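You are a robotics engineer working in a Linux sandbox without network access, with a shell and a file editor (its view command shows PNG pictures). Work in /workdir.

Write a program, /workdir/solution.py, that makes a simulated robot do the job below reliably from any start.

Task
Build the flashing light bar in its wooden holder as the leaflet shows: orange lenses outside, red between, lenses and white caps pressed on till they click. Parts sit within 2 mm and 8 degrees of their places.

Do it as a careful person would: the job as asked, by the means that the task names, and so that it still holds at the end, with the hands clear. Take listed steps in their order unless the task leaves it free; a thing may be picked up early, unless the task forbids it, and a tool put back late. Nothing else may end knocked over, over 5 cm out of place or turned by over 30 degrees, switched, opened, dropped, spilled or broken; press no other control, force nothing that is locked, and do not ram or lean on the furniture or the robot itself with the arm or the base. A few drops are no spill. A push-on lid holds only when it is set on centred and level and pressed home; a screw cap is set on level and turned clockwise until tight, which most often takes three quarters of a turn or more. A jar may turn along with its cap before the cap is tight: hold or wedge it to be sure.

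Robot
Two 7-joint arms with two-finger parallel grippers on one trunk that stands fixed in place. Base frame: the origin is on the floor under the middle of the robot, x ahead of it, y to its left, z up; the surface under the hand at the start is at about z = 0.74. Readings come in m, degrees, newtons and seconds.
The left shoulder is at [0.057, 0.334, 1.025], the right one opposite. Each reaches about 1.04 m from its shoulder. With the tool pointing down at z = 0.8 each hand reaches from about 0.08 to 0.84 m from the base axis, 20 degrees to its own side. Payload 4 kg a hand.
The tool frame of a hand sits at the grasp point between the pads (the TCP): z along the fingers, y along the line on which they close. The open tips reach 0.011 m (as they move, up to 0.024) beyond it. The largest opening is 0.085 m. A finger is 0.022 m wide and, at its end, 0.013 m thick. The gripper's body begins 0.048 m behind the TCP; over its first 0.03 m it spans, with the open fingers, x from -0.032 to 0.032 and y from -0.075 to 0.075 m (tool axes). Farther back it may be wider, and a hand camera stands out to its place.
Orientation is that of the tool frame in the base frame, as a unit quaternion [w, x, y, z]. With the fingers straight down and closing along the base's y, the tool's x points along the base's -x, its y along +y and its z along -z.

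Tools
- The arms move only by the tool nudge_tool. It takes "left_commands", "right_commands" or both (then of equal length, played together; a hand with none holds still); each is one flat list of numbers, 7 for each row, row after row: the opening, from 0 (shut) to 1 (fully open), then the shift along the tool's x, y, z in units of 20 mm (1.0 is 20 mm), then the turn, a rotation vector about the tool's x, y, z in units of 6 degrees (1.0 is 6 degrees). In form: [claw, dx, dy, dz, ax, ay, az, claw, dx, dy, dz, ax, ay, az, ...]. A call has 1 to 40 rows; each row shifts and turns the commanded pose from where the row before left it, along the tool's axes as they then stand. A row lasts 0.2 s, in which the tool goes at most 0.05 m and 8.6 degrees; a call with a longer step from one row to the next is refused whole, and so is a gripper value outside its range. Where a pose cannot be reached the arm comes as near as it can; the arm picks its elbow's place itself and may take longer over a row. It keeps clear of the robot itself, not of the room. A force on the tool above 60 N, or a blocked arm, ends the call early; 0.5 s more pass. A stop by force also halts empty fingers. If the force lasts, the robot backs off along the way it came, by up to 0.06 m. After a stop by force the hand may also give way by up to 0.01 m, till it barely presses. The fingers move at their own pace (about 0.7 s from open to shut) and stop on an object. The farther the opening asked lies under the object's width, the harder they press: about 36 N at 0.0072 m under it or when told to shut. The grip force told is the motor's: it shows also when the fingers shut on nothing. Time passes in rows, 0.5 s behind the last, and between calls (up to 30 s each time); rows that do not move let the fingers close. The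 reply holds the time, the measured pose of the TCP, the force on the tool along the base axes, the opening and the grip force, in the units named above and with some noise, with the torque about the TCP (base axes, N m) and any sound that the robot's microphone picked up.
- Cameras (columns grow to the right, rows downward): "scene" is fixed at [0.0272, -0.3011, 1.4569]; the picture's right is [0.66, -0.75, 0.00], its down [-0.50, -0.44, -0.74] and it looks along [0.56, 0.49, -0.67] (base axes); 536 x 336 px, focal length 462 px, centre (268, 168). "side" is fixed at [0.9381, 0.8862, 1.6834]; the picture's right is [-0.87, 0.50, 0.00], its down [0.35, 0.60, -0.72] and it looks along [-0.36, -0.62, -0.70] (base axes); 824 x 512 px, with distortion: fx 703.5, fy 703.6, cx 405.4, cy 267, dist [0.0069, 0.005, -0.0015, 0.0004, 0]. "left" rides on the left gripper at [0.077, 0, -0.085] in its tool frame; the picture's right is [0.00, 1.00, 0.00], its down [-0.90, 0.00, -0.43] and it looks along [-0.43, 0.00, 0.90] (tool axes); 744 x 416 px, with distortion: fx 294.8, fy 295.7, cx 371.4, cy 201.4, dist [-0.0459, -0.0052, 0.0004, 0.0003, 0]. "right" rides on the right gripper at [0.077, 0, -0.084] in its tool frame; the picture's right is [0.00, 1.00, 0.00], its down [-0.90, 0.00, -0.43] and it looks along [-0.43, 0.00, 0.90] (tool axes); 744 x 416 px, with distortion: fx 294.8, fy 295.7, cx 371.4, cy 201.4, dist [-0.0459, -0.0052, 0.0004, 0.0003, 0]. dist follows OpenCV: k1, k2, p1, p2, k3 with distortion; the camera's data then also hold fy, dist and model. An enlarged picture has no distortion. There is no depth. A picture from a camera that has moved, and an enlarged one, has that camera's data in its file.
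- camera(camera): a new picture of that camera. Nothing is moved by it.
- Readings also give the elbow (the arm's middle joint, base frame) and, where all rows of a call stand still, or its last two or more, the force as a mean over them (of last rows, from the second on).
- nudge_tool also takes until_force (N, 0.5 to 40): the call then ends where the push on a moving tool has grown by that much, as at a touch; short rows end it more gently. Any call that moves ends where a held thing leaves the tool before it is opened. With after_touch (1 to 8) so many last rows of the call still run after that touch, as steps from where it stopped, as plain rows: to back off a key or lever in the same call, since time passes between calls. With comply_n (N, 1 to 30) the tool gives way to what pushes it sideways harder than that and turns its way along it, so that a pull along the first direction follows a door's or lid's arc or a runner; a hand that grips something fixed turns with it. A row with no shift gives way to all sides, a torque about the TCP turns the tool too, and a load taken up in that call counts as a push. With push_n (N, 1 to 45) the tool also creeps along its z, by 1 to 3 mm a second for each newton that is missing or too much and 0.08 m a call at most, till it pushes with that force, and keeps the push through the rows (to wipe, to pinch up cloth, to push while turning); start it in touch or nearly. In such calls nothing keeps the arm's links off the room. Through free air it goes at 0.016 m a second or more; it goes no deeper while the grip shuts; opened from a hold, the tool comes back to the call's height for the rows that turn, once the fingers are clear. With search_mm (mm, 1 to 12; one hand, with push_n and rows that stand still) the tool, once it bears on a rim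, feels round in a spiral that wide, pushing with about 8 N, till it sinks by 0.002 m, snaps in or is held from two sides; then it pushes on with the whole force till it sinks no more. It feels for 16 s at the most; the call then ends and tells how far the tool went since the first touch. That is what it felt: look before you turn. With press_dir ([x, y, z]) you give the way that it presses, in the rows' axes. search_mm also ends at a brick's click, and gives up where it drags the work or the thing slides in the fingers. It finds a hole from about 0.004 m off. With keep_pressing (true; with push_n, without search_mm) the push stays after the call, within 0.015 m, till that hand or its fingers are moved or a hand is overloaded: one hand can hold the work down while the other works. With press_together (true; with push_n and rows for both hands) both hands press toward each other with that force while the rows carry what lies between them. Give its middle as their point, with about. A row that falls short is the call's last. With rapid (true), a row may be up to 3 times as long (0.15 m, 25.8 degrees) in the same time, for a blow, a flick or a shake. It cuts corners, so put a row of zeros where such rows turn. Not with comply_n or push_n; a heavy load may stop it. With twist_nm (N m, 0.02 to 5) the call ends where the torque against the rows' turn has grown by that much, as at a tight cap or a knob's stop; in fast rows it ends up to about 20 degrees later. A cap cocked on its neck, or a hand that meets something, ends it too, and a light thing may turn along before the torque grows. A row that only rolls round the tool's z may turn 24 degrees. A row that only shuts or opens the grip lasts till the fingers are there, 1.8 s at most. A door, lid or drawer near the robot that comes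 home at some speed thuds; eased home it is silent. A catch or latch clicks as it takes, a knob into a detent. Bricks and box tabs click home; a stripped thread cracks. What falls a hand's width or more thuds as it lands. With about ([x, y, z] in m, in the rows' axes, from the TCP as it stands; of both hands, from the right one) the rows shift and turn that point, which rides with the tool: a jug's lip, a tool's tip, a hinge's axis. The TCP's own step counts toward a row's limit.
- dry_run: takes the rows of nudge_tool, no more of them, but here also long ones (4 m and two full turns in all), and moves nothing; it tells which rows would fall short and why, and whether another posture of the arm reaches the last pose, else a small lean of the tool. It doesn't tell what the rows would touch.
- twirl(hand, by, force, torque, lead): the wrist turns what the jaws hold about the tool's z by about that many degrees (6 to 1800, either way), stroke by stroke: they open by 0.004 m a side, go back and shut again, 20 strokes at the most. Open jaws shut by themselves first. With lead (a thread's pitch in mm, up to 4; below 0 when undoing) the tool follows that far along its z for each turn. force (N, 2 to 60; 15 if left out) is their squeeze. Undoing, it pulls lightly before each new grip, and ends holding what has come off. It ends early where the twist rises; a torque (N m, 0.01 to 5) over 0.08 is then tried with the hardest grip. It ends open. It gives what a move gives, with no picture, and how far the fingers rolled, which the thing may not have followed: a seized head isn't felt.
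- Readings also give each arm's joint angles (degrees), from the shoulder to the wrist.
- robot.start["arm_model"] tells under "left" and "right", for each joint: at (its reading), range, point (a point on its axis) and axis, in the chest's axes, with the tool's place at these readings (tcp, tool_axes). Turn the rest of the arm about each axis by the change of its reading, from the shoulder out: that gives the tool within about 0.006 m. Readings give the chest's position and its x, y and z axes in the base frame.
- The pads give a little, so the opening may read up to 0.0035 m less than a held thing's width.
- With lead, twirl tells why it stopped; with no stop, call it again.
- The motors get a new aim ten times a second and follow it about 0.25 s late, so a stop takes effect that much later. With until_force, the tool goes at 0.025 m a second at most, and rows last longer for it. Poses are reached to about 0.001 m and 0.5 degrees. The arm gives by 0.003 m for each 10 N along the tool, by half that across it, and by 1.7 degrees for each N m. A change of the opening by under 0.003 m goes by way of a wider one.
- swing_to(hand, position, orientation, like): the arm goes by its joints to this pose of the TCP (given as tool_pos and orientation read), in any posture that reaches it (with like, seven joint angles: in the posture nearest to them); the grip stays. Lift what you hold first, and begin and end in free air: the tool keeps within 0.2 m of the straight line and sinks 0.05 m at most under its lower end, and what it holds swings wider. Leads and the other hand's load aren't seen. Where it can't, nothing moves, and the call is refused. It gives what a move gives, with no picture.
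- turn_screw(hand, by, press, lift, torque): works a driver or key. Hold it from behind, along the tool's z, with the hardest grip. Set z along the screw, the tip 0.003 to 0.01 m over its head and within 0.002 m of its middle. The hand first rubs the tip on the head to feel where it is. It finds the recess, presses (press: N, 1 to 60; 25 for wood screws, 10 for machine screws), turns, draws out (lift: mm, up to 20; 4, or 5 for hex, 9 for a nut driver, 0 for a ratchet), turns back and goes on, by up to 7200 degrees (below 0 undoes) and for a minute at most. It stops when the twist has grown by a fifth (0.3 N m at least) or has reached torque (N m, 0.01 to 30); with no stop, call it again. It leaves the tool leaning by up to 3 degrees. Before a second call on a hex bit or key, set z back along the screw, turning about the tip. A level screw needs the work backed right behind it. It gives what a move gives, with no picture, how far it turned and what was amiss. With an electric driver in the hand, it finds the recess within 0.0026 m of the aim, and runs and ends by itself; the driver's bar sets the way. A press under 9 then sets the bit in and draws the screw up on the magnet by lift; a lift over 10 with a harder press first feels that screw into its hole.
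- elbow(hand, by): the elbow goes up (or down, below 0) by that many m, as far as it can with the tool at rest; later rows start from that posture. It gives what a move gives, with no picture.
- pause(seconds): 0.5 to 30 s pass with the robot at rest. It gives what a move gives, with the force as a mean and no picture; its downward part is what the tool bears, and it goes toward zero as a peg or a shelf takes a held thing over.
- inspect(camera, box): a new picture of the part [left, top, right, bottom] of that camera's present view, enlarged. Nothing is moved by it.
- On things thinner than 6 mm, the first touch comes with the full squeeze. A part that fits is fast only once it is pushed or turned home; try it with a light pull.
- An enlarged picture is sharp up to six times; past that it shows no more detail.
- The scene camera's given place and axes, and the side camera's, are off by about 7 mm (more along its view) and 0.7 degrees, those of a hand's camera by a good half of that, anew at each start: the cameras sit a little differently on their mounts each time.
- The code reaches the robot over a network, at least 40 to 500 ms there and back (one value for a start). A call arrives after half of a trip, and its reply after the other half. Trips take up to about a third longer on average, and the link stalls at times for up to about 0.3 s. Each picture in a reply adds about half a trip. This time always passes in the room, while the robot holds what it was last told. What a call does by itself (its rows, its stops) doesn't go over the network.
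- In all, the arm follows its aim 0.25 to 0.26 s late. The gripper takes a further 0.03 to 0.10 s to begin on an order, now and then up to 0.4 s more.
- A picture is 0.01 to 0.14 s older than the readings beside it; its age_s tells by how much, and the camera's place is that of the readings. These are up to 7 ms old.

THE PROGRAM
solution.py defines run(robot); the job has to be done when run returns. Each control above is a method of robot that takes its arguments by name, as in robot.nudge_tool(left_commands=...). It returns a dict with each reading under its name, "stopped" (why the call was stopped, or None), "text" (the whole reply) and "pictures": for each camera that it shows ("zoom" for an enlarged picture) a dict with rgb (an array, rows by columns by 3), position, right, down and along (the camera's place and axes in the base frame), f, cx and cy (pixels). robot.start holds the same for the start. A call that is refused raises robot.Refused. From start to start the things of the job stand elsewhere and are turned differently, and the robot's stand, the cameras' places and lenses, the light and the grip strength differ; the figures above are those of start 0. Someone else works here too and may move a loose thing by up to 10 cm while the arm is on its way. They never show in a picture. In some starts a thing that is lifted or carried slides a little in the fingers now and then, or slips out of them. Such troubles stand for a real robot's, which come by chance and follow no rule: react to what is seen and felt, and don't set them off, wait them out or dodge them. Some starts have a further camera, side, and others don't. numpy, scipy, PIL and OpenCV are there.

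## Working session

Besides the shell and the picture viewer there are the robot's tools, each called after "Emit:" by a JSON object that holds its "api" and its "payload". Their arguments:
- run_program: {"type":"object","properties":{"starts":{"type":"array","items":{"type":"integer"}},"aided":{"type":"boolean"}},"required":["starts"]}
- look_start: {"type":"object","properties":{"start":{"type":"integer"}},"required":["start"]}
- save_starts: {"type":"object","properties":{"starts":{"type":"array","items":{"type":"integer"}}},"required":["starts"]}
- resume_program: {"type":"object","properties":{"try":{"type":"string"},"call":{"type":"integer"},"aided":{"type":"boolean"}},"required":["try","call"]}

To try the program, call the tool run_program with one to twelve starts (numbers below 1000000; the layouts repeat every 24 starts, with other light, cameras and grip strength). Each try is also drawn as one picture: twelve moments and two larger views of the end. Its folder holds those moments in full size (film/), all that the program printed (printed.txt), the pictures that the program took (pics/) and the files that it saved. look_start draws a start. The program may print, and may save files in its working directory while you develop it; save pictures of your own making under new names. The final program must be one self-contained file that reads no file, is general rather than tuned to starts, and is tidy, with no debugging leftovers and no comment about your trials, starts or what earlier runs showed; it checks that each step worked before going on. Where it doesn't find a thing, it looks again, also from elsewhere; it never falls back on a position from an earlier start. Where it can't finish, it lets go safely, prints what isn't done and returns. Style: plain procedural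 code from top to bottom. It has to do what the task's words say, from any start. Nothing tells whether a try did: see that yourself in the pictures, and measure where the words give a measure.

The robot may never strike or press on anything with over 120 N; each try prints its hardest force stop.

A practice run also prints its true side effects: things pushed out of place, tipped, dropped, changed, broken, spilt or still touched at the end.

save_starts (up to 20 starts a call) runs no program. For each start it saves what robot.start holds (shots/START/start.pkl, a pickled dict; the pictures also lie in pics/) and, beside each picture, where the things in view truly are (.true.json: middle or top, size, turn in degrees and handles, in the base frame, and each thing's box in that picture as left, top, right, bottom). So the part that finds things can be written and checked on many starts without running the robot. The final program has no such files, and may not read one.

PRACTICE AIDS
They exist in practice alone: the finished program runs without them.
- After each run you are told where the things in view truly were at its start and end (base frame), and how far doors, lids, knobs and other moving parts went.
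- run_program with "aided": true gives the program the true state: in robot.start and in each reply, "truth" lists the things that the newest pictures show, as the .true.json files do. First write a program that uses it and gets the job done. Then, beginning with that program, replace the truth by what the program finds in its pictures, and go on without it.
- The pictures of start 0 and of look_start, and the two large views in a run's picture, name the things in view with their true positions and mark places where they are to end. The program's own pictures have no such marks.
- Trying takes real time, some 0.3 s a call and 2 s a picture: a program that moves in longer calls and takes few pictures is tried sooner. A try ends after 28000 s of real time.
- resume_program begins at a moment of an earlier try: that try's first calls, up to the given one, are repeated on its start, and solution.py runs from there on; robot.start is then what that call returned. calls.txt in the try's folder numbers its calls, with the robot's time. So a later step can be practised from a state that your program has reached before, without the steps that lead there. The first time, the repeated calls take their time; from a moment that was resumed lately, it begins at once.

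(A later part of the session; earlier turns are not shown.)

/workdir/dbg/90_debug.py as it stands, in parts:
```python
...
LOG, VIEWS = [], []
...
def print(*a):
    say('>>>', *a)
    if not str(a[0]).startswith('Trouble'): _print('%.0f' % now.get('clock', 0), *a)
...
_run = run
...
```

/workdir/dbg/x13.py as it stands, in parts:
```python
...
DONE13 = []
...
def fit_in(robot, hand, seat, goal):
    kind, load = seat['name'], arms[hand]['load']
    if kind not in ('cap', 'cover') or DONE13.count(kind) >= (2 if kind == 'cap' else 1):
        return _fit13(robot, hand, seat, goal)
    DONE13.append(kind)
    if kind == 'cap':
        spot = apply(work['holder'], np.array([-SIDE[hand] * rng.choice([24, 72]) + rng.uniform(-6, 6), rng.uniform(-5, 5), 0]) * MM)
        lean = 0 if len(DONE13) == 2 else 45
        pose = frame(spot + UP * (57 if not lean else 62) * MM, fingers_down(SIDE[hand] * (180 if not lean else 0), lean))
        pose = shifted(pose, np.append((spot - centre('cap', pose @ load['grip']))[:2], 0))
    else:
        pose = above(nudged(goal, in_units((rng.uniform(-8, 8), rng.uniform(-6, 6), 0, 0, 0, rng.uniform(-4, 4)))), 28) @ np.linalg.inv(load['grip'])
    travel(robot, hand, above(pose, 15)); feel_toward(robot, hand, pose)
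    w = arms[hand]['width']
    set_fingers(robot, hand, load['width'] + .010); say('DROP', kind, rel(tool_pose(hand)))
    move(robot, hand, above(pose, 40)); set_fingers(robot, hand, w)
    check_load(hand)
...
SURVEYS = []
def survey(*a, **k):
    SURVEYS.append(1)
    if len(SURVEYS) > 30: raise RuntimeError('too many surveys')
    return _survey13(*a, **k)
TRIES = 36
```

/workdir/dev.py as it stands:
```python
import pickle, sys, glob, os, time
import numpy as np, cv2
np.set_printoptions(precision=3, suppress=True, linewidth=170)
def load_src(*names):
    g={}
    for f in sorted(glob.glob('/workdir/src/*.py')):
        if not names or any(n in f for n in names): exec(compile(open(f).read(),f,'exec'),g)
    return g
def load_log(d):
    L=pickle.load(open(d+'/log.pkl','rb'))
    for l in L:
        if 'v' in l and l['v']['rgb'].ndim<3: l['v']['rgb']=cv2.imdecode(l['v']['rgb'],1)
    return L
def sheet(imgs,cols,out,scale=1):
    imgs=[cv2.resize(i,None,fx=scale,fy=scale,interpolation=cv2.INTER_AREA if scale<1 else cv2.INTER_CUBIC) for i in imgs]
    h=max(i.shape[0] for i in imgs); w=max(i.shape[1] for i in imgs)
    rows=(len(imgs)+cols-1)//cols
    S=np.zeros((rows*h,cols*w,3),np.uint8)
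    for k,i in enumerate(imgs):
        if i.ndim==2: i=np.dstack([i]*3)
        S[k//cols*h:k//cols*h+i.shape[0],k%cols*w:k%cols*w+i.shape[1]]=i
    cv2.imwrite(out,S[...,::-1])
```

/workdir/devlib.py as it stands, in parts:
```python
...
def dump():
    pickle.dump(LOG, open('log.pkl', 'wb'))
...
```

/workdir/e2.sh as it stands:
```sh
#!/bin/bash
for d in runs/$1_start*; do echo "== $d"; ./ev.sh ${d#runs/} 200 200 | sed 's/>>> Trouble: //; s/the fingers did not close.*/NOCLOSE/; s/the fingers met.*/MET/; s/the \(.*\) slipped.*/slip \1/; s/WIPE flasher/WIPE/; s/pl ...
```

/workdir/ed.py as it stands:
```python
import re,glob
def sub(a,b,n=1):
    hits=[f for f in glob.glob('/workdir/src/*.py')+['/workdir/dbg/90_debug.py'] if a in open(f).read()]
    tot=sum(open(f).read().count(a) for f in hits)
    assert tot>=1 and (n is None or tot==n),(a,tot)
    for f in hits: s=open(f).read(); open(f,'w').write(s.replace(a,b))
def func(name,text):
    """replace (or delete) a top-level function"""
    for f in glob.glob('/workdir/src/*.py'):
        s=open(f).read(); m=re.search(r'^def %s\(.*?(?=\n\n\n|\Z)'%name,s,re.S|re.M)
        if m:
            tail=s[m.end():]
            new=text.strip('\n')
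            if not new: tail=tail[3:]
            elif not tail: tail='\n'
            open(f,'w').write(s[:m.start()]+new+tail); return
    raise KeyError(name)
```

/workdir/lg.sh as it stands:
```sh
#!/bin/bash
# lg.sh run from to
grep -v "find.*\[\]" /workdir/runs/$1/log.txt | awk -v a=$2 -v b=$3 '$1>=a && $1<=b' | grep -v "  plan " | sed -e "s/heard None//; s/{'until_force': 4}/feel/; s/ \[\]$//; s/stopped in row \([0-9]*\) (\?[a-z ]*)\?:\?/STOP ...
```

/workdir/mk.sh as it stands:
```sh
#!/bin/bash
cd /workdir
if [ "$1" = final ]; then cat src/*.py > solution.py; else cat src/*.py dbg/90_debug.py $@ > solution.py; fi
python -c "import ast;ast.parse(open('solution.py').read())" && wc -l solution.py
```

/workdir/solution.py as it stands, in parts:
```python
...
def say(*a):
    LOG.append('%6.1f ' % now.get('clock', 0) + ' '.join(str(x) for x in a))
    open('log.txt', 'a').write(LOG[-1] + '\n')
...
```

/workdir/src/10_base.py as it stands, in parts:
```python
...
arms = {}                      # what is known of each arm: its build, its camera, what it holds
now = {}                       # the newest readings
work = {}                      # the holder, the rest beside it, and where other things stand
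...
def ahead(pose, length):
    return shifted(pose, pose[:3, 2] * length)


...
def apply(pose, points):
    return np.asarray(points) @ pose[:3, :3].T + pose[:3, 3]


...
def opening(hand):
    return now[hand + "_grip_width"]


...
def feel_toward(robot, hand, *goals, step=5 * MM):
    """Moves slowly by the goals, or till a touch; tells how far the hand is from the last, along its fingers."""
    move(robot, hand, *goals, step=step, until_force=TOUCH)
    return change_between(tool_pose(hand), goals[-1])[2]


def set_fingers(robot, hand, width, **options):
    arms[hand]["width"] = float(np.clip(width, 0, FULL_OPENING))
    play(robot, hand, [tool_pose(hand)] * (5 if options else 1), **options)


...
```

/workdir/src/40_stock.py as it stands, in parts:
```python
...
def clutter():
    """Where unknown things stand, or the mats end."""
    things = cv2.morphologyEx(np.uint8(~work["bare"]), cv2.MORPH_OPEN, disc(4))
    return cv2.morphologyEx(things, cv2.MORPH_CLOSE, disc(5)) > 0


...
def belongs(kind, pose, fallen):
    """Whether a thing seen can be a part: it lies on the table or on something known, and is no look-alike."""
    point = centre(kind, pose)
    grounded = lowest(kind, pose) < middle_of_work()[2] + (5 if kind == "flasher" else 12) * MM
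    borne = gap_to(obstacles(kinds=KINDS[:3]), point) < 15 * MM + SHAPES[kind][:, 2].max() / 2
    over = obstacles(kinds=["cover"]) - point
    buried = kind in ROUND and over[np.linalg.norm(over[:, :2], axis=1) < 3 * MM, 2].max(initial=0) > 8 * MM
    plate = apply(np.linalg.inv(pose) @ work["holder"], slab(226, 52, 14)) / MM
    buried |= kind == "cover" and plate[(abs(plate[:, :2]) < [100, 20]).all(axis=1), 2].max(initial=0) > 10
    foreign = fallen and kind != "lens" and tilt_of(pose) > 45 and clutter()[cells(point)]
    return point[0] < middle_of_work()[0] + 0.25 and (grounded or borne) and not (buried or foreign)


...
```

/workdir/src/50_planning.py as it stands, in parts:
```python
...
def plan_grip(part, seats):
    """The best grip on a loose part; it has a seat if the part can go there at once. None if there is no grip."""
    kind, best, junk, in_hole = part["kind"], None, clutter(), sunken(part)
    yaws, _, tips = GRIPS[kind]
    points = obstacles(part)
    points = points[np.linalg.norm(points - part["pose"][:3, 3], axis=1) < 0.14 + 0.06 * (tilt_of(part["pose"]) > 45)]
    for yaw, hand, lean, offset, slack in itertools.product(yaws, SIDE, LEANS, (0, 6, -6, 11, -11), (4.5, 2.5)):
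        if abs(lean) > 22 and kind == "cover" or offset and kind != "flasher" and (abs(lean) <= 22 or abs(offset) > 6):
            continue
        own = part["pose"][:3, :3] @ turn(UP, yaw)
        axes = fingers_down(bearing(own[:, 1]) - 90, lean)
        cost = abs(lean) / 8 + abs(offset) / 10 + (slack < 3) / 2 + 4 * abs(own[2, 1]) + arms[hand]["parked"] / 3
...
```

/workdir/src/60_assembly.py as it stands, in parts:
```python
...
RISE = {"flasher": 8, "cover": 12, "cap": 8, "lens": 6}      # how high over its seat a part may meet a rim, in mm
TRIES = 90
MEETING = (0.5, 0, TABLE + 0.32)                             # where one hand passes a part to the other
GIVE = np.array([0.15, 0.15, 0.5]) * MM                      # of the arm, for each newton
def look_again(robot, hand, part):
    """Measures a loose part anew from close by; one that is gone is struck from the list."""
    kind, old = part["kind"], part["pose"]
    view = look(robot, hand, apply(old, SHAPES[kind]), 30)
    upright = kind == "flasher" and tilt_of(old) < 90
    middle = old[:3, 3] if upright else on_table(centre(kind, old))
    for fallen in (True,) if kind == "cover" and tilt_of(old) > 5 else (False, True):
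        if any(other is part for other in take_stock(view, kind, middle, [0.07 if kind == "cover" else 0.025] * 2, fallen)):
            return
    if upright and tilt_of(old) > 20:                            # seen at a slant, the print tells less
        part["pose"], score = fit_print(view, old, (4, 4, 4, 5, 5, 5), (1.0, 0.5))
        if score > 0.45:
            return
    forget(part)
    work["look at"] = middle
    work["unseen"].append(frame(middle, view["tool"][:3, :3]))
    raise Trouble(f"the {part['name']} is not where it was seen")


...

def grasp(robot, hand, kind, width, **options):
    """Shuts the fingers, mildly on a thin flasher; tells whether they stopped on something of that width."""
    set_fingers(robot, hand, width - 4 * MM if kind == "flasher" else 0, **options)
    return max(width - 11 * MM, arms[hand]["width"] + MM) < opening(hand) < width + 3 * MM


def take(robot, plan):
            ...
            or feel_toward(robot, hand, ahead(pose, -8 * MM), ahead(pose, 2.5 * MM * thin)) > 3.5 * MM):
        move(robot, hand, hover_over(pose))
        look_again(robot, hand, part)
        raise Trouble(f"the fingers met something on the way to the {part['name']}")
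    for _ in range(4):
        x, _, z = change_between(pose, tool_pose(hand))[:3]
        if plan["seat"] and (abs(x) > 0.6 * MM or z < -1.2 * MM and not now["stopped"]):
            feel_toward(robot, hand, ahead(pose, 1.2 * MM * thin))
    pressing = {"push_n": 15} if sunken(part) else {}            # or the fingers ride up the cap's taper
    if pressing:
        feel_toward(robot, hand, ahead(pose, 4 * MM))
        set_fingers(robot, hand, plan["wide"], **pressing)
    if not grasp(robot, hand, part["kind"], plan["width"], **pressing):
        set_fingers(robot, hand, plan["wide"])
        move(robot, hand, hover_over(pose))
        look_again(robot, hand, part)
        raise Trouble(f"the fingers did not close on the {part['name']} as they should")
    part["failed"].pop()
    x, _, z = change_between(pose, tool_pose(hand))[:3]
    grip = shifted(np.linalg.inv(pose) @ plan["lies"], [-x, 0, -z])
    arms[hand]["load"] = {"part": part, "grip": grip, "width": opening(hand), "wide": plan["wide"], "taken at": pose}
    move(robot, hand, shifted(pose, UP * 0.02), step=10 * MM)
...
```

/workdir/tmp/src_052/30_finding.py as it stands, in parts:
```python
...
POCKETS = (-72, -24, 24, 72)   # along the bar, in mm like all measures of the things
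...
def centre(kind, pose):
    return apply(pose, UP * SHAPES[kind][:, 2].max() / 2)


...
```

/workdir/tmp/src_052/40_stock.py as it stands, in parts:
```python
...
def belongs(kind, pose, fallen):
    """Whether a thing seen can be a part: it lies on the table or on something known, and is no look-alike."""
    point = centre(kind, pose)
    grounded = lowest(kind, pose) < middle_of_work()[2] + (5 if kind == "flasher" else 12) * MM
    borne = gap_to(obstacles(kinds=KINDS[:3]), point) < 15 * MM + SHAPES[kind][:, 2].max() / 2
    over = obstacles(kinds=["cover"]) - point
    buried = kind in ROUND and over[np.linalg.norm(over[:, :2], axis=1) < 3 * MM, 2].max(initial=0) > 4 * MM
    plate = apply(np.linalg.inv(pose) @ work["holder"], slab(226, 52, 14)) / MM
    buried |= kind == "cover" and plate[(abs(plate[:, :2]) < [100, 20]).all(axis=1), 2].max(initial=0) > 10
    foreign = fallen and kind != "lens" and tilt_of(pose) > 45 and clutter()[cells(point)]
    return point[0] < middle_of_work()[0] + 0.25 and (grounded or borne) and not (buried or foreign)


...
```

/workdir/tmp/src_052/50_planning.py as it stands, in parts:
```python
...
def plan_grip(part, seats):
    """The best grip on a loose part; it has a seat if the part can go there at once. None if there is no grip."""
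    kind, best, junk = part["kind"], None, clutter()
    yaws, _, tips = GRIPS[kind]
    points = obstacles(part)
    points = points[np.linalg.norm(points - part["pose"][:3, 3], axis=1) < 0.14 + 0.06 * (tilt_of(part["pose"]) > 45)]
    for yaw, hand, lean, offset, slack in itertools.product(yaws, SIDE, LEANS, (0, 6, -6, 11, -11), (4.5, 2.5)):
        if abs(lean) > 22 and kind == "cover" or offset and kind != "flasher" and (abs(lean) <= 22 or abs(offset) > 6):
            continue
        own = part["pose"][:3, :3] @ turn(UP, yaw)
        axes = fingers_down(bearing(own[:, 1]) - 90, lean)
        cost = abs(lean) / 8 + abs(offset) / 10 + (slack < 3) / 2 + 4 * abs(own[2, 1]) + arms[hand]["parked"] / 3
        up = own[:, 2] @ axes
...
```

```bash
cd /workdir && ./lg.sh 055_start302 489 700 140 | grep -v "look #\|SEEN\|part-goal" | grep -v "find.*t [5-9]\.\|find.*t 1[0-9]" | head -48; python - <<'E'
from dev import *
for s in (302,303):
    L=load_log('runs/055_start%d'%s); last=None
    for k,l in enumerate(L):
        if l['clock']<370 or not l['truth']: continue
        H=l['holder'][:3,3]
        f=[(np.round((np.array(t['centre'])-H)*1000).astype(int).tolist(),t['yaw'],t['tilt']) for t in l['truth'] if ('flasher' in t['name'] and (t['tilt']>3 or abs(t['yaw']+90)>4)) ]
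        c=[(np.round((np.array(t['centre'])-H)*1000).astype(int).tolist(),t['tilt']) for t in l['truth'] if 'cap' in t['name'] and abs(t['centre'][0]-H[0])<.02 and abs(t['centre'][1]-H[1])<.09]
        if (f,c)!=last and l['tag']=='look_again': print(s,k,int(l['clock']),f,c); last=(f,c)
E
```

```text
489.3 >>> Trouble: the cap slipped out of the fingers
540.2 find cap ['[2.0 28.4 22.1] y-1 t3 q0.91'] t 1.7
540.2 TAKE cap left
547.5 L feel miss [0.5 -0.1 -0.4] F [-0.7, 0.8, 0.2] w 24.0/0N 
549.1 L feel miss [0.9 0.1 0.6] F [-0.7, 1.3, 0.2] w 24.0/0N 
550.4 L feel miss [0.4 -0.3 3.7] F [0.1, 0.1, 0.9] w 24.0/0N STOP1
552.2 L {'push_n': 15} miss [1.1 -0.7 -0.2] F [-3.2, 1.8, 13.5] w 24.6/2N 
554.2 L {'push_n': 15} miss [1.0 -0.4 2.4] F [-2.8, 1.0, 12.9] w 13.3/38N 
555.9 L {} miss [-2.4 1.0 -16.0] F [-0.2, -0.1, -0.4] w 0.0/30N STOP2 the held thing left the tool
555.9 >>> Trouble: the cap slipped out of the fingers
604.4 find cap ['[5.6 27.9 21.0] y-1 t1 q0.92'] t 1.8
604.4 TAKE cap left
611.2 L feel miss [0.3 0.3 -0.5] F [0.1, 0.1, -0.3] w 24.0/0N 
612.7 L feel miss [-0.0 -0.2 -0.5] F [-0.1, -0.2, 0.8] w 24.0/0N 
614.2 L feel miss [1.0 -0.3 3.6] F [-0.3, 0.5, 1.0] w 24.0/0N STOP1
616.0 L {'push_n': 15} miss [3.3 -1.0 -1.0] F [0.4, 1.5, 13.6] w 24.9/1N 
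618.3 L {'push_n': 15} miss [-1.5 -0.3 1.2] F [-2.9, 1.4, 14.4] w 14.0/38N 
620.0 L {} miss [-3.0 1.2 -14.0] F [-0.1, -0.8, -0.2] w 0.1/30N STOP3 the held thing left the tool
620.0 >>> Trouble: the cap slipped out of the fingers
639.5 find cap ['[4.6 29.3 19.2] y-1 t7 q0.82'] t 1.9
639.5 TAKE cap left
647.1 L feel miss [-0.6 1.0 -2.1] F [0.6, 0.7, 0.2] w 24.2/0N 
648.5 L feel miss [0.4 -0.2 -0.2] F [0.2, -0.1, 1.1] w 24.2/0N 
649.9 L feel miss [0.3 -0.1 3.5] F [-0.8, -0.5, 0.5] w 24.2/0N STOP1
651.7 L {'push_n': 15} miss [0.4 -0.3 -0.2] F [-4.8, 1.0, 15.2] w 24.2/2N 
653.9 L {'push_n': 15} miss [1.2 0.0 2.5] F [-3.3, 1.7, 15.1] w 13.2/38N 
655.5 L {} miss [-2.3 0.6 -14.2] F [0.0, 0.4, 0.4] w 0.3/31N STOP2 the held thing left the tool
655.5 >>> Trouble: the cap slipped out of the fingers
677.4 find cap ['[4.5 29.7 18.9] y5 t6 q0.80'] t 1.7
677.4 TAKE cap left
685.2 L feel miss [-1.7 0.4 -4.0] F [0.1, -0.8, -0.9] w 24.1/0N 
686.6 L feel miss [0.3 0.1 -0.3] F [-1.0, 0.5, 0.2] w 24.1/0N 
688.1 L feel miss [0.5 -0.4 3.6] F [-0.4, 1.0, 0.0] w 24.1/0N STOP1
690.0 L {'push_n': 15} miss [0.5 -0.7 -0.3] F [-6.3, 1.4, 15.0] w 24.5/2N 
692.2 L {'push_n': 15} miss [1.4 1.4 0.6] F [-2.5, 4.5, 14.9] w 14.5/38N 
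693.4 L {} miss [2.4 0.2 -17.9] F [-1.1, 0.1, 1.8] w 0.0/30N STOP3 the held thing left the tool
693.4 >>> Trouble: the cap slipped out of the fingers
302 29 428 [] []
302 35 540 [] [([2, 29, 27], 0)]
302 38 604 [] [([5, 28, 27], 0)]
302 40 639 [] [([6, 29, 27], 0)]
302 42 677 [] [([6, 30, 27], 0)]
302 44 715 [([1, 16, 20], -58.0, 20)] [([1, 34, 24], 30)]
302 45 732 [([2, 17, 20], -58.0, 20)] [([3, 34, 24], 29)]
302 47 767 [([1, 17, 20], -58.0, 21)] [([1, 35, 24], 32)]
302 50 806 [([0, 16, 19], -59.0, 12)] [([-2, 30, 27], 17)]
302 52 834 [([1, 16, 20], -73.0, 22)] [([5, 33, 25], 29)]
302 54 858 [([0, 17, 20], -72.0, 22)] [([3, 35, 24], 30)]
302 56 885 [([1, 17, 20], -73.0, 22)] [([5, 35, 24], 31)]
302 59 915 [([0, 17, 20], -86.0, 21)] [([5, 34, 24], 33)]
302 61 939 [([-1, 17, 20], -87.0, 21)] [([5, 34, 24], 34)]
302 63 960 [([-1, 17, 20], -88.0, 21)] [([4, 34, 24], 34)]
302 65 983 [([-1, 17, 20], -90.0, 21)] [([5, 34, 25], 35)]
302 67 1003 [([-1, 17, 20], -91.0, 21)] [([6, 33, 25], 35)]
302 69 1026 [([-1, 17, 20], -92.0, 21)] [([5, 34, 24], 38)]
302 74 1089 [([-1, 16, 20], -93.0, 21)] [([5, 33, 25], 38)]
302 76 1110 [([-1, 16, 20], -91.0, 21)] [([5, 33, 24], 36)]
302 78 1130 [([-2, 16, 20], -91.0, 21)] [([3, 33, 24], 35)]
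303 29 385 [([-152, 53, 3], -52.0, 0)] []
303 30 405 [([-36, 170, 3], -52.0, 0)] []
303 33 440 [] []
303 44 619 [] [([1, 77, 27], 0)]
303 46 658 [([1, 65, 19], -72.0, 13)] [([-4, 75, 27], 13)]
303 47 672 [([4, 68, 19], -76.0, 12)] [([0, 78, 27], 12)]
303 49 714 [([3, 67, 19], -76.0, 12)] []
303 51 768 [([3, 67, 19], -76.0, 12)] [([8, -24, 27], 0)]
303 55 830 [([3, 68, 19], -75.0, 12)] [([7, -24, 27], 0)]
303 58 873 [([4, 68, 19], -74.0, 11)] [([5, -25, 27], 0)]
303 60 908 [([4, 68, 19], -74.0, 11)] []
303 64 1011 [([4, 68, 19], -73.0, 11)] []
```

```bash
cd /workdir && python - <<'E'
from ed import *
func('sunken','''
def sunken(kind, pose):
    """Whether it is a cap in one of the cover's holes, from which only its top stands out."""
    x, y, z = apply(np.linalg.inv(work["holder"]), centre(kind, pose)) / MM
    return kind == "cap" and np.hypot(np.subtract(POCKETS, x), y).min() < 13 and 22 < z < 32
''')
sub('2].max(initial=0) > 8 * MM\n','2].max(initial=0) > 4 * MM\n    buried &= not sunken(kind, pose)\n')
sub('''    kind, best, junk, in_hole = part["kind"], None, clutter(), sunken(part)
''','''    kind, best, junk = part["kind"], None, clutter()
    in_hole = sunken(kind, part["pose"])
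''')
sub('''TRIES = 90
''','''SQUEEZE = {"flasher": 4 * MM, "sunken cap": 2.5 * MM}        # all else is gripped with full force
TRIES = 90
''')
func('grasp','''
def grasp(robot, hand, kind, width, **options):
    """Shuts the fingers; tells whether they stopped on something of that width."""
    set_fingers(robot, hand, width - SQUEEZE.get(kind, width), **options)
    return max(width - 11 * MM, arms[hand]["width"] + MM) < opening(hand) < width + 3 * MM
''')
sub('''    pressing = {"push_n": 15} if sunken(part) else {}            # or the fingers ride up the cap's taper
    if pressing:
        feel_toward(robot, hand, ahead(pose, 4 * MM))
        set_fingers(robot, hand, plan["wide"], **pressing)
    if not grasp(robot, hand, part["kind"], plan["width"], **pressing):
''','''    kind, options = part["kind"], {}
    if sunken(kind, part["pose"]):                               # the tips bear on the cover, or they ride up its taper
        kind, options = "sunken cap", {"push_n": 10}
        feel_toward(robot, hand, ahead(pose, 4 * MM))
        set_fingers(robot, hand, plan["wide"], **options)
    if not grasp(robot, hand, kind, plan["width"], **options):
''')
sub("or they ride up its taper","not to ride up the taper")
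s=open('dbg/x13.py').read()
s=s.replace("if kind not in ('cap', 'cover') or DONE13.count(kind) >= (2 if kind == 'cap' else 1):","if kind == 'cap' and DONE13 or now['clock'] > 900: raise RuntimeError('probe over')\n    if kind != 'cap':").replace("lean = 0 if len(DONE13) == 2 else 45","lean = 0").replace("len(SURVEYS) > 30","len(SURVEYS) > 22").replace("TRIES = 36","")
s+='''
_take13 = take
TAKES = []
def take(robot, plan):
    if DONE13: TAKES.append(1)
    if len(TAKES) > 7: raise RuntimeError('too many takes')
    return _take13(robot, plan)
def run(robot):
    try: _run(robot)
    except RuntimeError as e: print(e)
    pickle.dump(VIEWS, open('log.pkl', 'wb'))
'''
open('dbg/x14.py','w').write(s)
E
./mk.sh dbg/x14.py; awk 'length>124' src/*.py
python - <<'E'
from dev import *
g=load_src(); W=pickle.load(open('runs/052_start302/work.pkl','rb')); g['work'].update(W)
MM=.001; fr=g['frame']
st=pickle.load(open(sorted(glob.glob('shots/*/start.pkl'))[0],'rb'))
class R: start=st
g['set_up_arms'](R)
seat={'name':'cover','place':fr([0,0,.014]),'part':None}
cov={'kind':'cover','name':'cover','pose':W['holder']@seat['place'],'seat':seat,'failed':[],'laid':[]}
g['parts'].append(cov); g['work']['unseen']=[]
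seats=[{'name':'cap','place':fr([x*MM,0,.03]),'part':None} for x in (-104,104)]
for z,ax in ((0,np.eye(3)),(19,np.eye(3)),(27.5,g['turn']([1,0,0],90)),(34,g['turn']([1,0,0],180))):
    p={'kind':'cap','name':'cap','pose':W['holder']@fr([-.024,.004,z*MM],ax),'failed':[],'laid':[]}
    g['parts'].append(p); t=time.time(); pl=g['plan_grip'](p,seats); g['parts'].pop()
    print(z,g['sunken']('cap',p['pose']),g['belongs']('cap',p['pose'],True),pl and (pl['hand'],round(pl['cost'],1),round(180-g['tilt_of'](pl['pose']))),round(time.time()-t,1))
print(g['belongs']('flasher',W['holder']@fr([0,.1,0]),False),g['belongs']('cover',W['holder']@fr([0,.1,0]),False),g['belongs']('lens',W['holder']@fr([0,.1,0]),False))
E
```

```text
1753 solution.py
0 False False None 3.3
19 True True ('left', np.float64(24.8), 0) 0.6
27.5 True True ('left', np.float64(32.0), 0) 0.9
34 True True ('left', np.float64(57.8), 0) 0.7
True True True
```

Emit:
{"api": "run_program", "payload": {"starts": [302,303,304,305], "aided": true}}

```text
start 302: the program ran to its end; ended at 558 s after 219 calls; force stops 0; side effects: bar cap1 is still touched; picture: runs/056_start302/film.png
truly, at the start (base frame, m): flasher unit middle [0.557, -0.005, 0.743], turned 29.0 degrees; flasher unit middle [0.775, 0.228, 0.743], turned -8.0 degrees; flasher unit middle [0.713, 0.216, 0.743], turned -133.0 degrees; flasher unit middle [0.645, 0.276, 0.743], turned 127.0 degrees; black front cover middle [0.809, 0.031, 0.748], turned -91.0 degrees; white post cap middle [0.65, 0.219, 0.747], turned 40.0 degrees; white post cap middle [0.747, 0.169, 0.747], turned -146.0 degrees; orange lens middle [0.54, -0.14, 0.75], turned -101.0 degrees; red lens middle [0.568, -0.06, 0.75], turned -83.0 degrees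; red lens middle [0.726, -0.2, 0.75], turned -73.0 degrees; orange lens middle [0.573, -0.21, 0.75], turned -98.0 degrees; red signal lamp middle [0.54, 0.36, 0.752], turned -89.0 degrees; teal round cell middle [0.6, 0.345, 0.751], turned -90.0 degrees; yellow t-shirt middle [0.629, -0.425, 0.778]; teal round cell middle [0.65, 0.345, 0.751], turned -90.0 degrees; green signal lamp middle [0.54, 0.41, 0.752], turned -85.0 degrees
truly, at the end (base frame, m): flasher unit middle [0.675, -0.019, 0.757], turned -90.0 degrees; flasher unit middle [0.675, -0.068, 0.757], turned -90.0 degrees; flasher unit middle [0.675, 0.077, 0.757], turned -90.0 degrees; flasher unit middle [0.675, 0.029, 0.757], turned -90.0 degrees; black front cover middle [0.675, 0.005, 0.762], turned -90.0 degrees; white post cap middle [0.68, 0.183, 0.768], turned 131.0 degrees; white post cap middle [0.747, 0.169, 0.747], turned -146.0 degrees; orange lens middle [0.54, -0.14, 0.75], turned -101.0 degrees; red lens middle [0.568, -0.06, 0.75], turned -83.0 degrees; red lens middle [0.726, -0.2, 0.75], turned -73.0 degrees; orange lens middle [0.573, -0.21, 0.75], turned -98.0 degrees; spacer sleeve middle [0.73, 0.308, 0.756], turned -90.0 degrees; teal round cell middle [0.65, 0.345, 0.751], turned -90.0 degrees; black thumb nut middle [0.805, 0.302, 0.747], turned -90.0 degrees; grey back plate middle [0.675, 0.005, 0.763], turned -90.0 degrees; spacer sleeve middle [0.73, 0.355, 0.756], turned -90.0 degrees
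558 probe over

start 303: the program ran to its end; ended at 686 s after 252 calls; force stops 0; side effects: bar cap2 is still touched; picture: runs/056_start303/film.png
truly, at the start (base frame, m): flasher unit middle [0.731, -0.039, 0.743], turned -78.0 degrees; flasher unit middle [0.473, -0.042, 0.743], turned -52.0 degrees; flasher unit middle [0.536, 0.155, 0.743], turned 170.0 degrees; flasher unit middle [0.505, 0.053, 0.753], turned -27.0 degrees; black front cover middle [0.754, -0.214, 0.748], turned -68.0 degrees; white post cap middle [0.736, 0.07, 0.747], turned -117.0 degrees; white post cap middle [0.665, 0.082, 0.747], turned -87.0 degrees; orange lens middle [0.489, -0.194, 0.75], turned -78.0 degrees; red lens middle [0.51, -0.122, 0.75], turned -172.0 degrees; red lens middle [0.606, -0.302, 0.75], turned -172.0 degrees; orange lens middle [0.495, -0.293, 0.75], turned -102.0 degrees; red signal lamp middle [0.49, 0.26, 0.752], turned -89.0 degrees; teal round cell middle [0.55, 0.245, 0.751], turned -90.0 degrees; green signal lamp middle [0.49, 0.31, 0.752], turned -85.0 degrees; teal round cell middle [0.6, 0.245, 0.751], turned -90.0 degrees; grey back plate middle [0.625, -0.095, 0.763], turned -90.0 degrees
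truly, at the end (base frame, m): flasher unit middle [0.625, -0.071, 0.757], turned -90.0 degrees; flasher unit middle [0.625, -0.023, 0.757], turned -90.0 degrees; flasher unit middle [0.625, -0.167, 0.757], turned -90.0 degrees; flasher unit middle [0.625, -0.12, 0.757], turned -90.0 degrees; black front cover middle [0.625, -0.095, 0.762], turned -90.0 degrees; white post cap middle [0.736, 0.07, 0.747], turned -117.0 degrees; white post cap middle [0.61, 0.083, 0.767], turned 8.0 degrees; orange lens middle [0.489, -0.194, 0.75], turned -78.0 degrees; red lens middle [0.51, -0.122, 0.75], turned -172.0 degrees; red lens middle [0.606, -0.302, 0.75], turned -172.0 degrees; orange lens middle [0.495, -0.293, 0.75], turned -102.0 degrees; spacer sleeve middle [0.68, 0.208, 0.756], turned -90.0 degrees; teal round cell middle [0.6, 0.245, 0.751], turned -90.0 degrees; teal round cell middle [0.55, 0.245, 0.751], turned -90.0 degrees; grey back plate middle [0.626, -0.095, 0.763], turned -90.0 degrees; spacer sleeve middle [0.68, 0.255, 0.756], turned -90.0 degrees
686 probe over

start 304: the program ran to its end; ended at 411 s after 177 calls; force stops 0; side effects: bar cap1 is still touched; picture: runs/056_start304/film.png
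truly, at the start (base frame, m): flasher unit middle [0.732, 0.076, 0.743], turned 0.0 degrees; flasher unit middle [0.647, 0.193, 0.743], turned -115.0 degrees; flasher unit middle [0.474, 0.091, 0.743], turned -151.0 degrees; flasher unit middle [0.589, 0.254, 0.743], turned -70.0 degrees; black front cover middle [0.718, -0.125, 0.748], turned 91.0 degrees; white post cap middle [0.604, 0.192, 0.747], turned -97.0 degrees; white post cap middle [0.725, 0.142, 0.747], turned -56.0 degrees; orange lens middle [0.517, -0.122, 0.75], turned 127.0 degrees; red lens middle [0.478, -0.053, 0.75], turned -91.0 degrees; red lens middle [0.582, -0.198, 0.75], turned -105.0 degrees; orange lens middle [0.483, -0.211, 0.75], turned -105.0 degrees; yellow t-shirt middle [0.579, -0.425, 0.778]; teal round cell middle [0.55, 0.345, 0.751], turned -90.0 degrees; red signal lamp middle [0.49, 0.36, 0.752], turned -89.0 degrees; teal round cell middle [0.6, 0.345, 0.751], turned -90.0 degrees; spacer sleeve middle [0.68, 0.308, 0.756], turned -90.0 degrees
truly, at the end (base frame, m): flasher unit middle [0.625, -0.02, 0.757], turned -90.0 degrees; flasher unit middle [0.625, 0.029, 0.757], turned -90.0 degrees; flasher unit middle [0.625, -0.067, 0.757], turned -90.0 degrees; flasher unit middle [0.625, 0.077, 0.757], turned -90.0 degrees; black front cover middle [0.625, 0.004, 0.762], turned 90.0 degrees; white post cap middle [0.7, 0.078, 0.766], turned -10.0 degrees; white post cap middle [0.725, 0.142, 0.747], turned -56.0 degrees; orange lens middle [0.517, -0.122, 0.75], turned 127.0 degrees; red lens middle [0.478, -0.053, 0.75], turned -91.0 degrees; red lens middle [0.582, -0.198, 0.75], turned -105.0 degrees; orange lens middle [0.483, -0.211, 0.75], turned -105.0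 degrees; grey back plate middle [0.625, 0.005, 0.763], turned -90.0 degrees; spacer sleeve middle [0.68, 0.308, 0.756], turned -90.0 degrees; black thumb nut middle [0.755, 0.302, 0.747], turned -90.0 degrees; leaflet middle [0.967, 0.058, 0.873], turned -97.0 degrees; yellow t-shirt middle [0.579, -0.425, 0.778]
411 probe over

start 305: the program ran to its end; ended at 562 s after 220 calls; force stops 0; side effects: bar cap2 is still touched; picture: runs/056_start305/film.png
truly, at the start (base frame, m): flasher unit middle [0.644, 0.205, 0.743], turned 144.0 degrees; flasher unit middle [0.506, 0.063, 0.743], turned -18.0 degrees; flasher unit middle [0.686, 0.303, 0.743], turned 172.0 degrees; flasher unit middle [0.813, -0.137, 0.743], turned 99.0 degrees; black front cover middle [0.821, 0.018, 0.748], turned 100.0 degrees; white post cap middle [0.749, 0.141, 0.747], turned -116.0 degrees; white post cap middle [0.75, 0.253, 0.747], turned -80.0 degrees; orange lens middle [0.577, -0.084, 0.75], turned -100.0 degrees; red lens middle [0.527, -0.009, 0.75], turned -101.0 degrees; red lens middle [0.641, -0.113, 0.75], turned -95.0 degrees; orange lens middle [0.563, -0.158, 0.75], turned 137.0 degrees; red signal lamp middle [0.54, 0.41, 0.752], turned -89.0 degrees; teal round cell middle [0.6, 0.395, 0.751], turned -90.0 degrees; green signal lamp middle [0.54, 0.46, 0.752], turned -85.0 degrees; teal round cell middle [0.65, 0.395, 0.751], turned -90.0 degrees; grey back plate middle [0.675, 0.055, 0.763], turned -90.0 degrees
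truly, at the end (base frame, m): flasher unit middle [0.676, 0.03, 0.757], turned -89.0 degrees; flasher unit middle [0.676, 0.078, 0.757], turned -90.0 degrees; flasher unit middle [0.676, 0.126, 0.757], turned -90.0 degrees; flasher unit middle [0.676, -0.018, 0.757], turned -90.0 degrees; black front cover middle [0.676, 0.054, 0.762], turned 90.0 degrees; white post cap middle [0.749, 0.141, 0.747], turned -116.0 degrees; white post cap middle [0.59, 0.027, 0.768], turned 7.0 degrees; orange lens middle [0.577, -0.084, 0.75], turned -100.0 degrees; red lens middle [0.527, -0.009, 0.75], turned -101.0 degrees; red lens middle [0.641, -0.113, 0.75], turned -95.0 degrees; orange lens middle [0.563, -0.158, 0.75], turned 137.0 degrees; grey back plate middle [0.676, 0.054, 0.763], turned -90.0 degrees; yellow t-shirt middle [0.629, -0.375, 0.778]; spacer sleeve middle [0.73, 0.358, 0.756], turned -90.0 degrees; teal round cell middle [0.6, 0.395, 0.751], turned -90.0 degrees; teal round cell middle [0.65, 0.395, 0.751], turned -90.0 degrees
562 probe over
```

```bash
cd /workdir; for s in 302 303 304 305; do echo "== $s"; grep "DROP\|>>>\|WIPE\|took w\|FIT c\|fitted\|push_n': 10" runs/056_start$s/log.txt | awk '/DROP/{f=1} f' | sed "s/^ *//; s/  */ /g; s/>>> Trouble: //; s/the fingers did not close.*/NOCLOSE/; s/the fingers met.*/MET/; s/the \(.*\) slipped.*/slip \1/; s/is not where it was seen/GONE/; s/ grip \[/ [/; s/play.*miss \[.* \(.*\)\] F.* w \(.*N\).*/dz \1 w \2/" | awk '{$1=int($1); print}' | tr '\n' ';' | cut -c1-1500; echo; done
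```

```text
== 302
497 DROP cap [4.3 20.8 57.4];499 slip cap;531 dz -0.1 w 24.2/0N heard N;533 dz 0.2 w 14.9/10N heard N;534 took w 14.9 [-2.0 -0.0 34.5];557 took w 15.1 [0.3 0.0 28.3];557 >>> probe over;

== 303
578 DROP cap [-5.1 73.5 55.9];580 slip cap;607 the cap GONE;638 dz 0.2 w 24.4/0N heard N;640 dz 0.3 w 14.8/10N heard N;641 took w 14.8 [-0.6 0.1 33.8];648 slip cap;685 took w 15.0 [0.2 0.0 29.0];685 >>> probe over;

== 304
350 DROP cap [-1.0 72.1 56.4];353 slip cap;388 dz -0.1 w 24.2/0N heard N;390 dz 0.4 w 14.6/7N heard N;391 took w 14.6 [-1.7 -0.0 34.4];411 took w 14.7 [-0.4 0.0 28.8];411 >>> probe over;

== 305
431 DROP cap [-2.4 23.6 57.1];435 slip cap;469 dz -0.1 w 23.9/0N heard N;471 dz 0.1 w 14.7/10N heard N;473 took w 15.5 [-2.0 -0.0 33.5];477 slip cap;484 WIPE cap [1.0 -30.0 15.5] left yaw 30 [7.3 -3.5 0.0];507 the cap GONE;537 dz -0.1 w 23.6/0N heard N;539 dz 0.4 w 15.1/6N heard N;540 took w 15.1 [-0.8 0.0 33.0];562 took w 14.6 [0.0 0.0 28.2];562 >>> probe over;
```

```bash
cd /workdir && mkdir -p tmp/src_057 && cp src/*.py tmp/src_057/ && ./mk.sh final && md5sum solution.py && awk 'length>124' solution.py; python - <<'E'
import ast,re
s=open('solution.py').read(); t=ast.parse(s)
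names=[n.name for n in t.body if isinstance(n,(ast.FunctionDef,ast.ClassDef))]+[x.id for n in t.body if isinstance(n,ast.Assign) for x in n.targets if isinstance(x,ast.Name)]
print('unused:',[n for n in names if len(re.findall(r'\b%s\b'%n,s))<2])
print([w for w in ('truth','open(','pickle','say(','debug','start 0') if w in s])
import builtins,symtable
def walk(tb):
    for c in tb.get_children(): yield c; yield from walk(c)
top=symtable.symtable(s,'s','exec'); G={x.get_name() for x in top.get_symbols() if x.is_assigned() or x.is_imported() or x.is_namespace()}|set(dir(builtins))
print('undefined:',{x.get_name() for c in walk(top) for x in c.get_symbols() if x.is_global() and x.get_name() not in G})
E
diff <(cat tmp/src_041/*.py) solution.py | grep -c '^[<>]'
```

```text
1627 solution.py
df6dd4ddf1b71248a4d864658e9875d7  solution.py
unused: []
[]
undefined: set()
99
```

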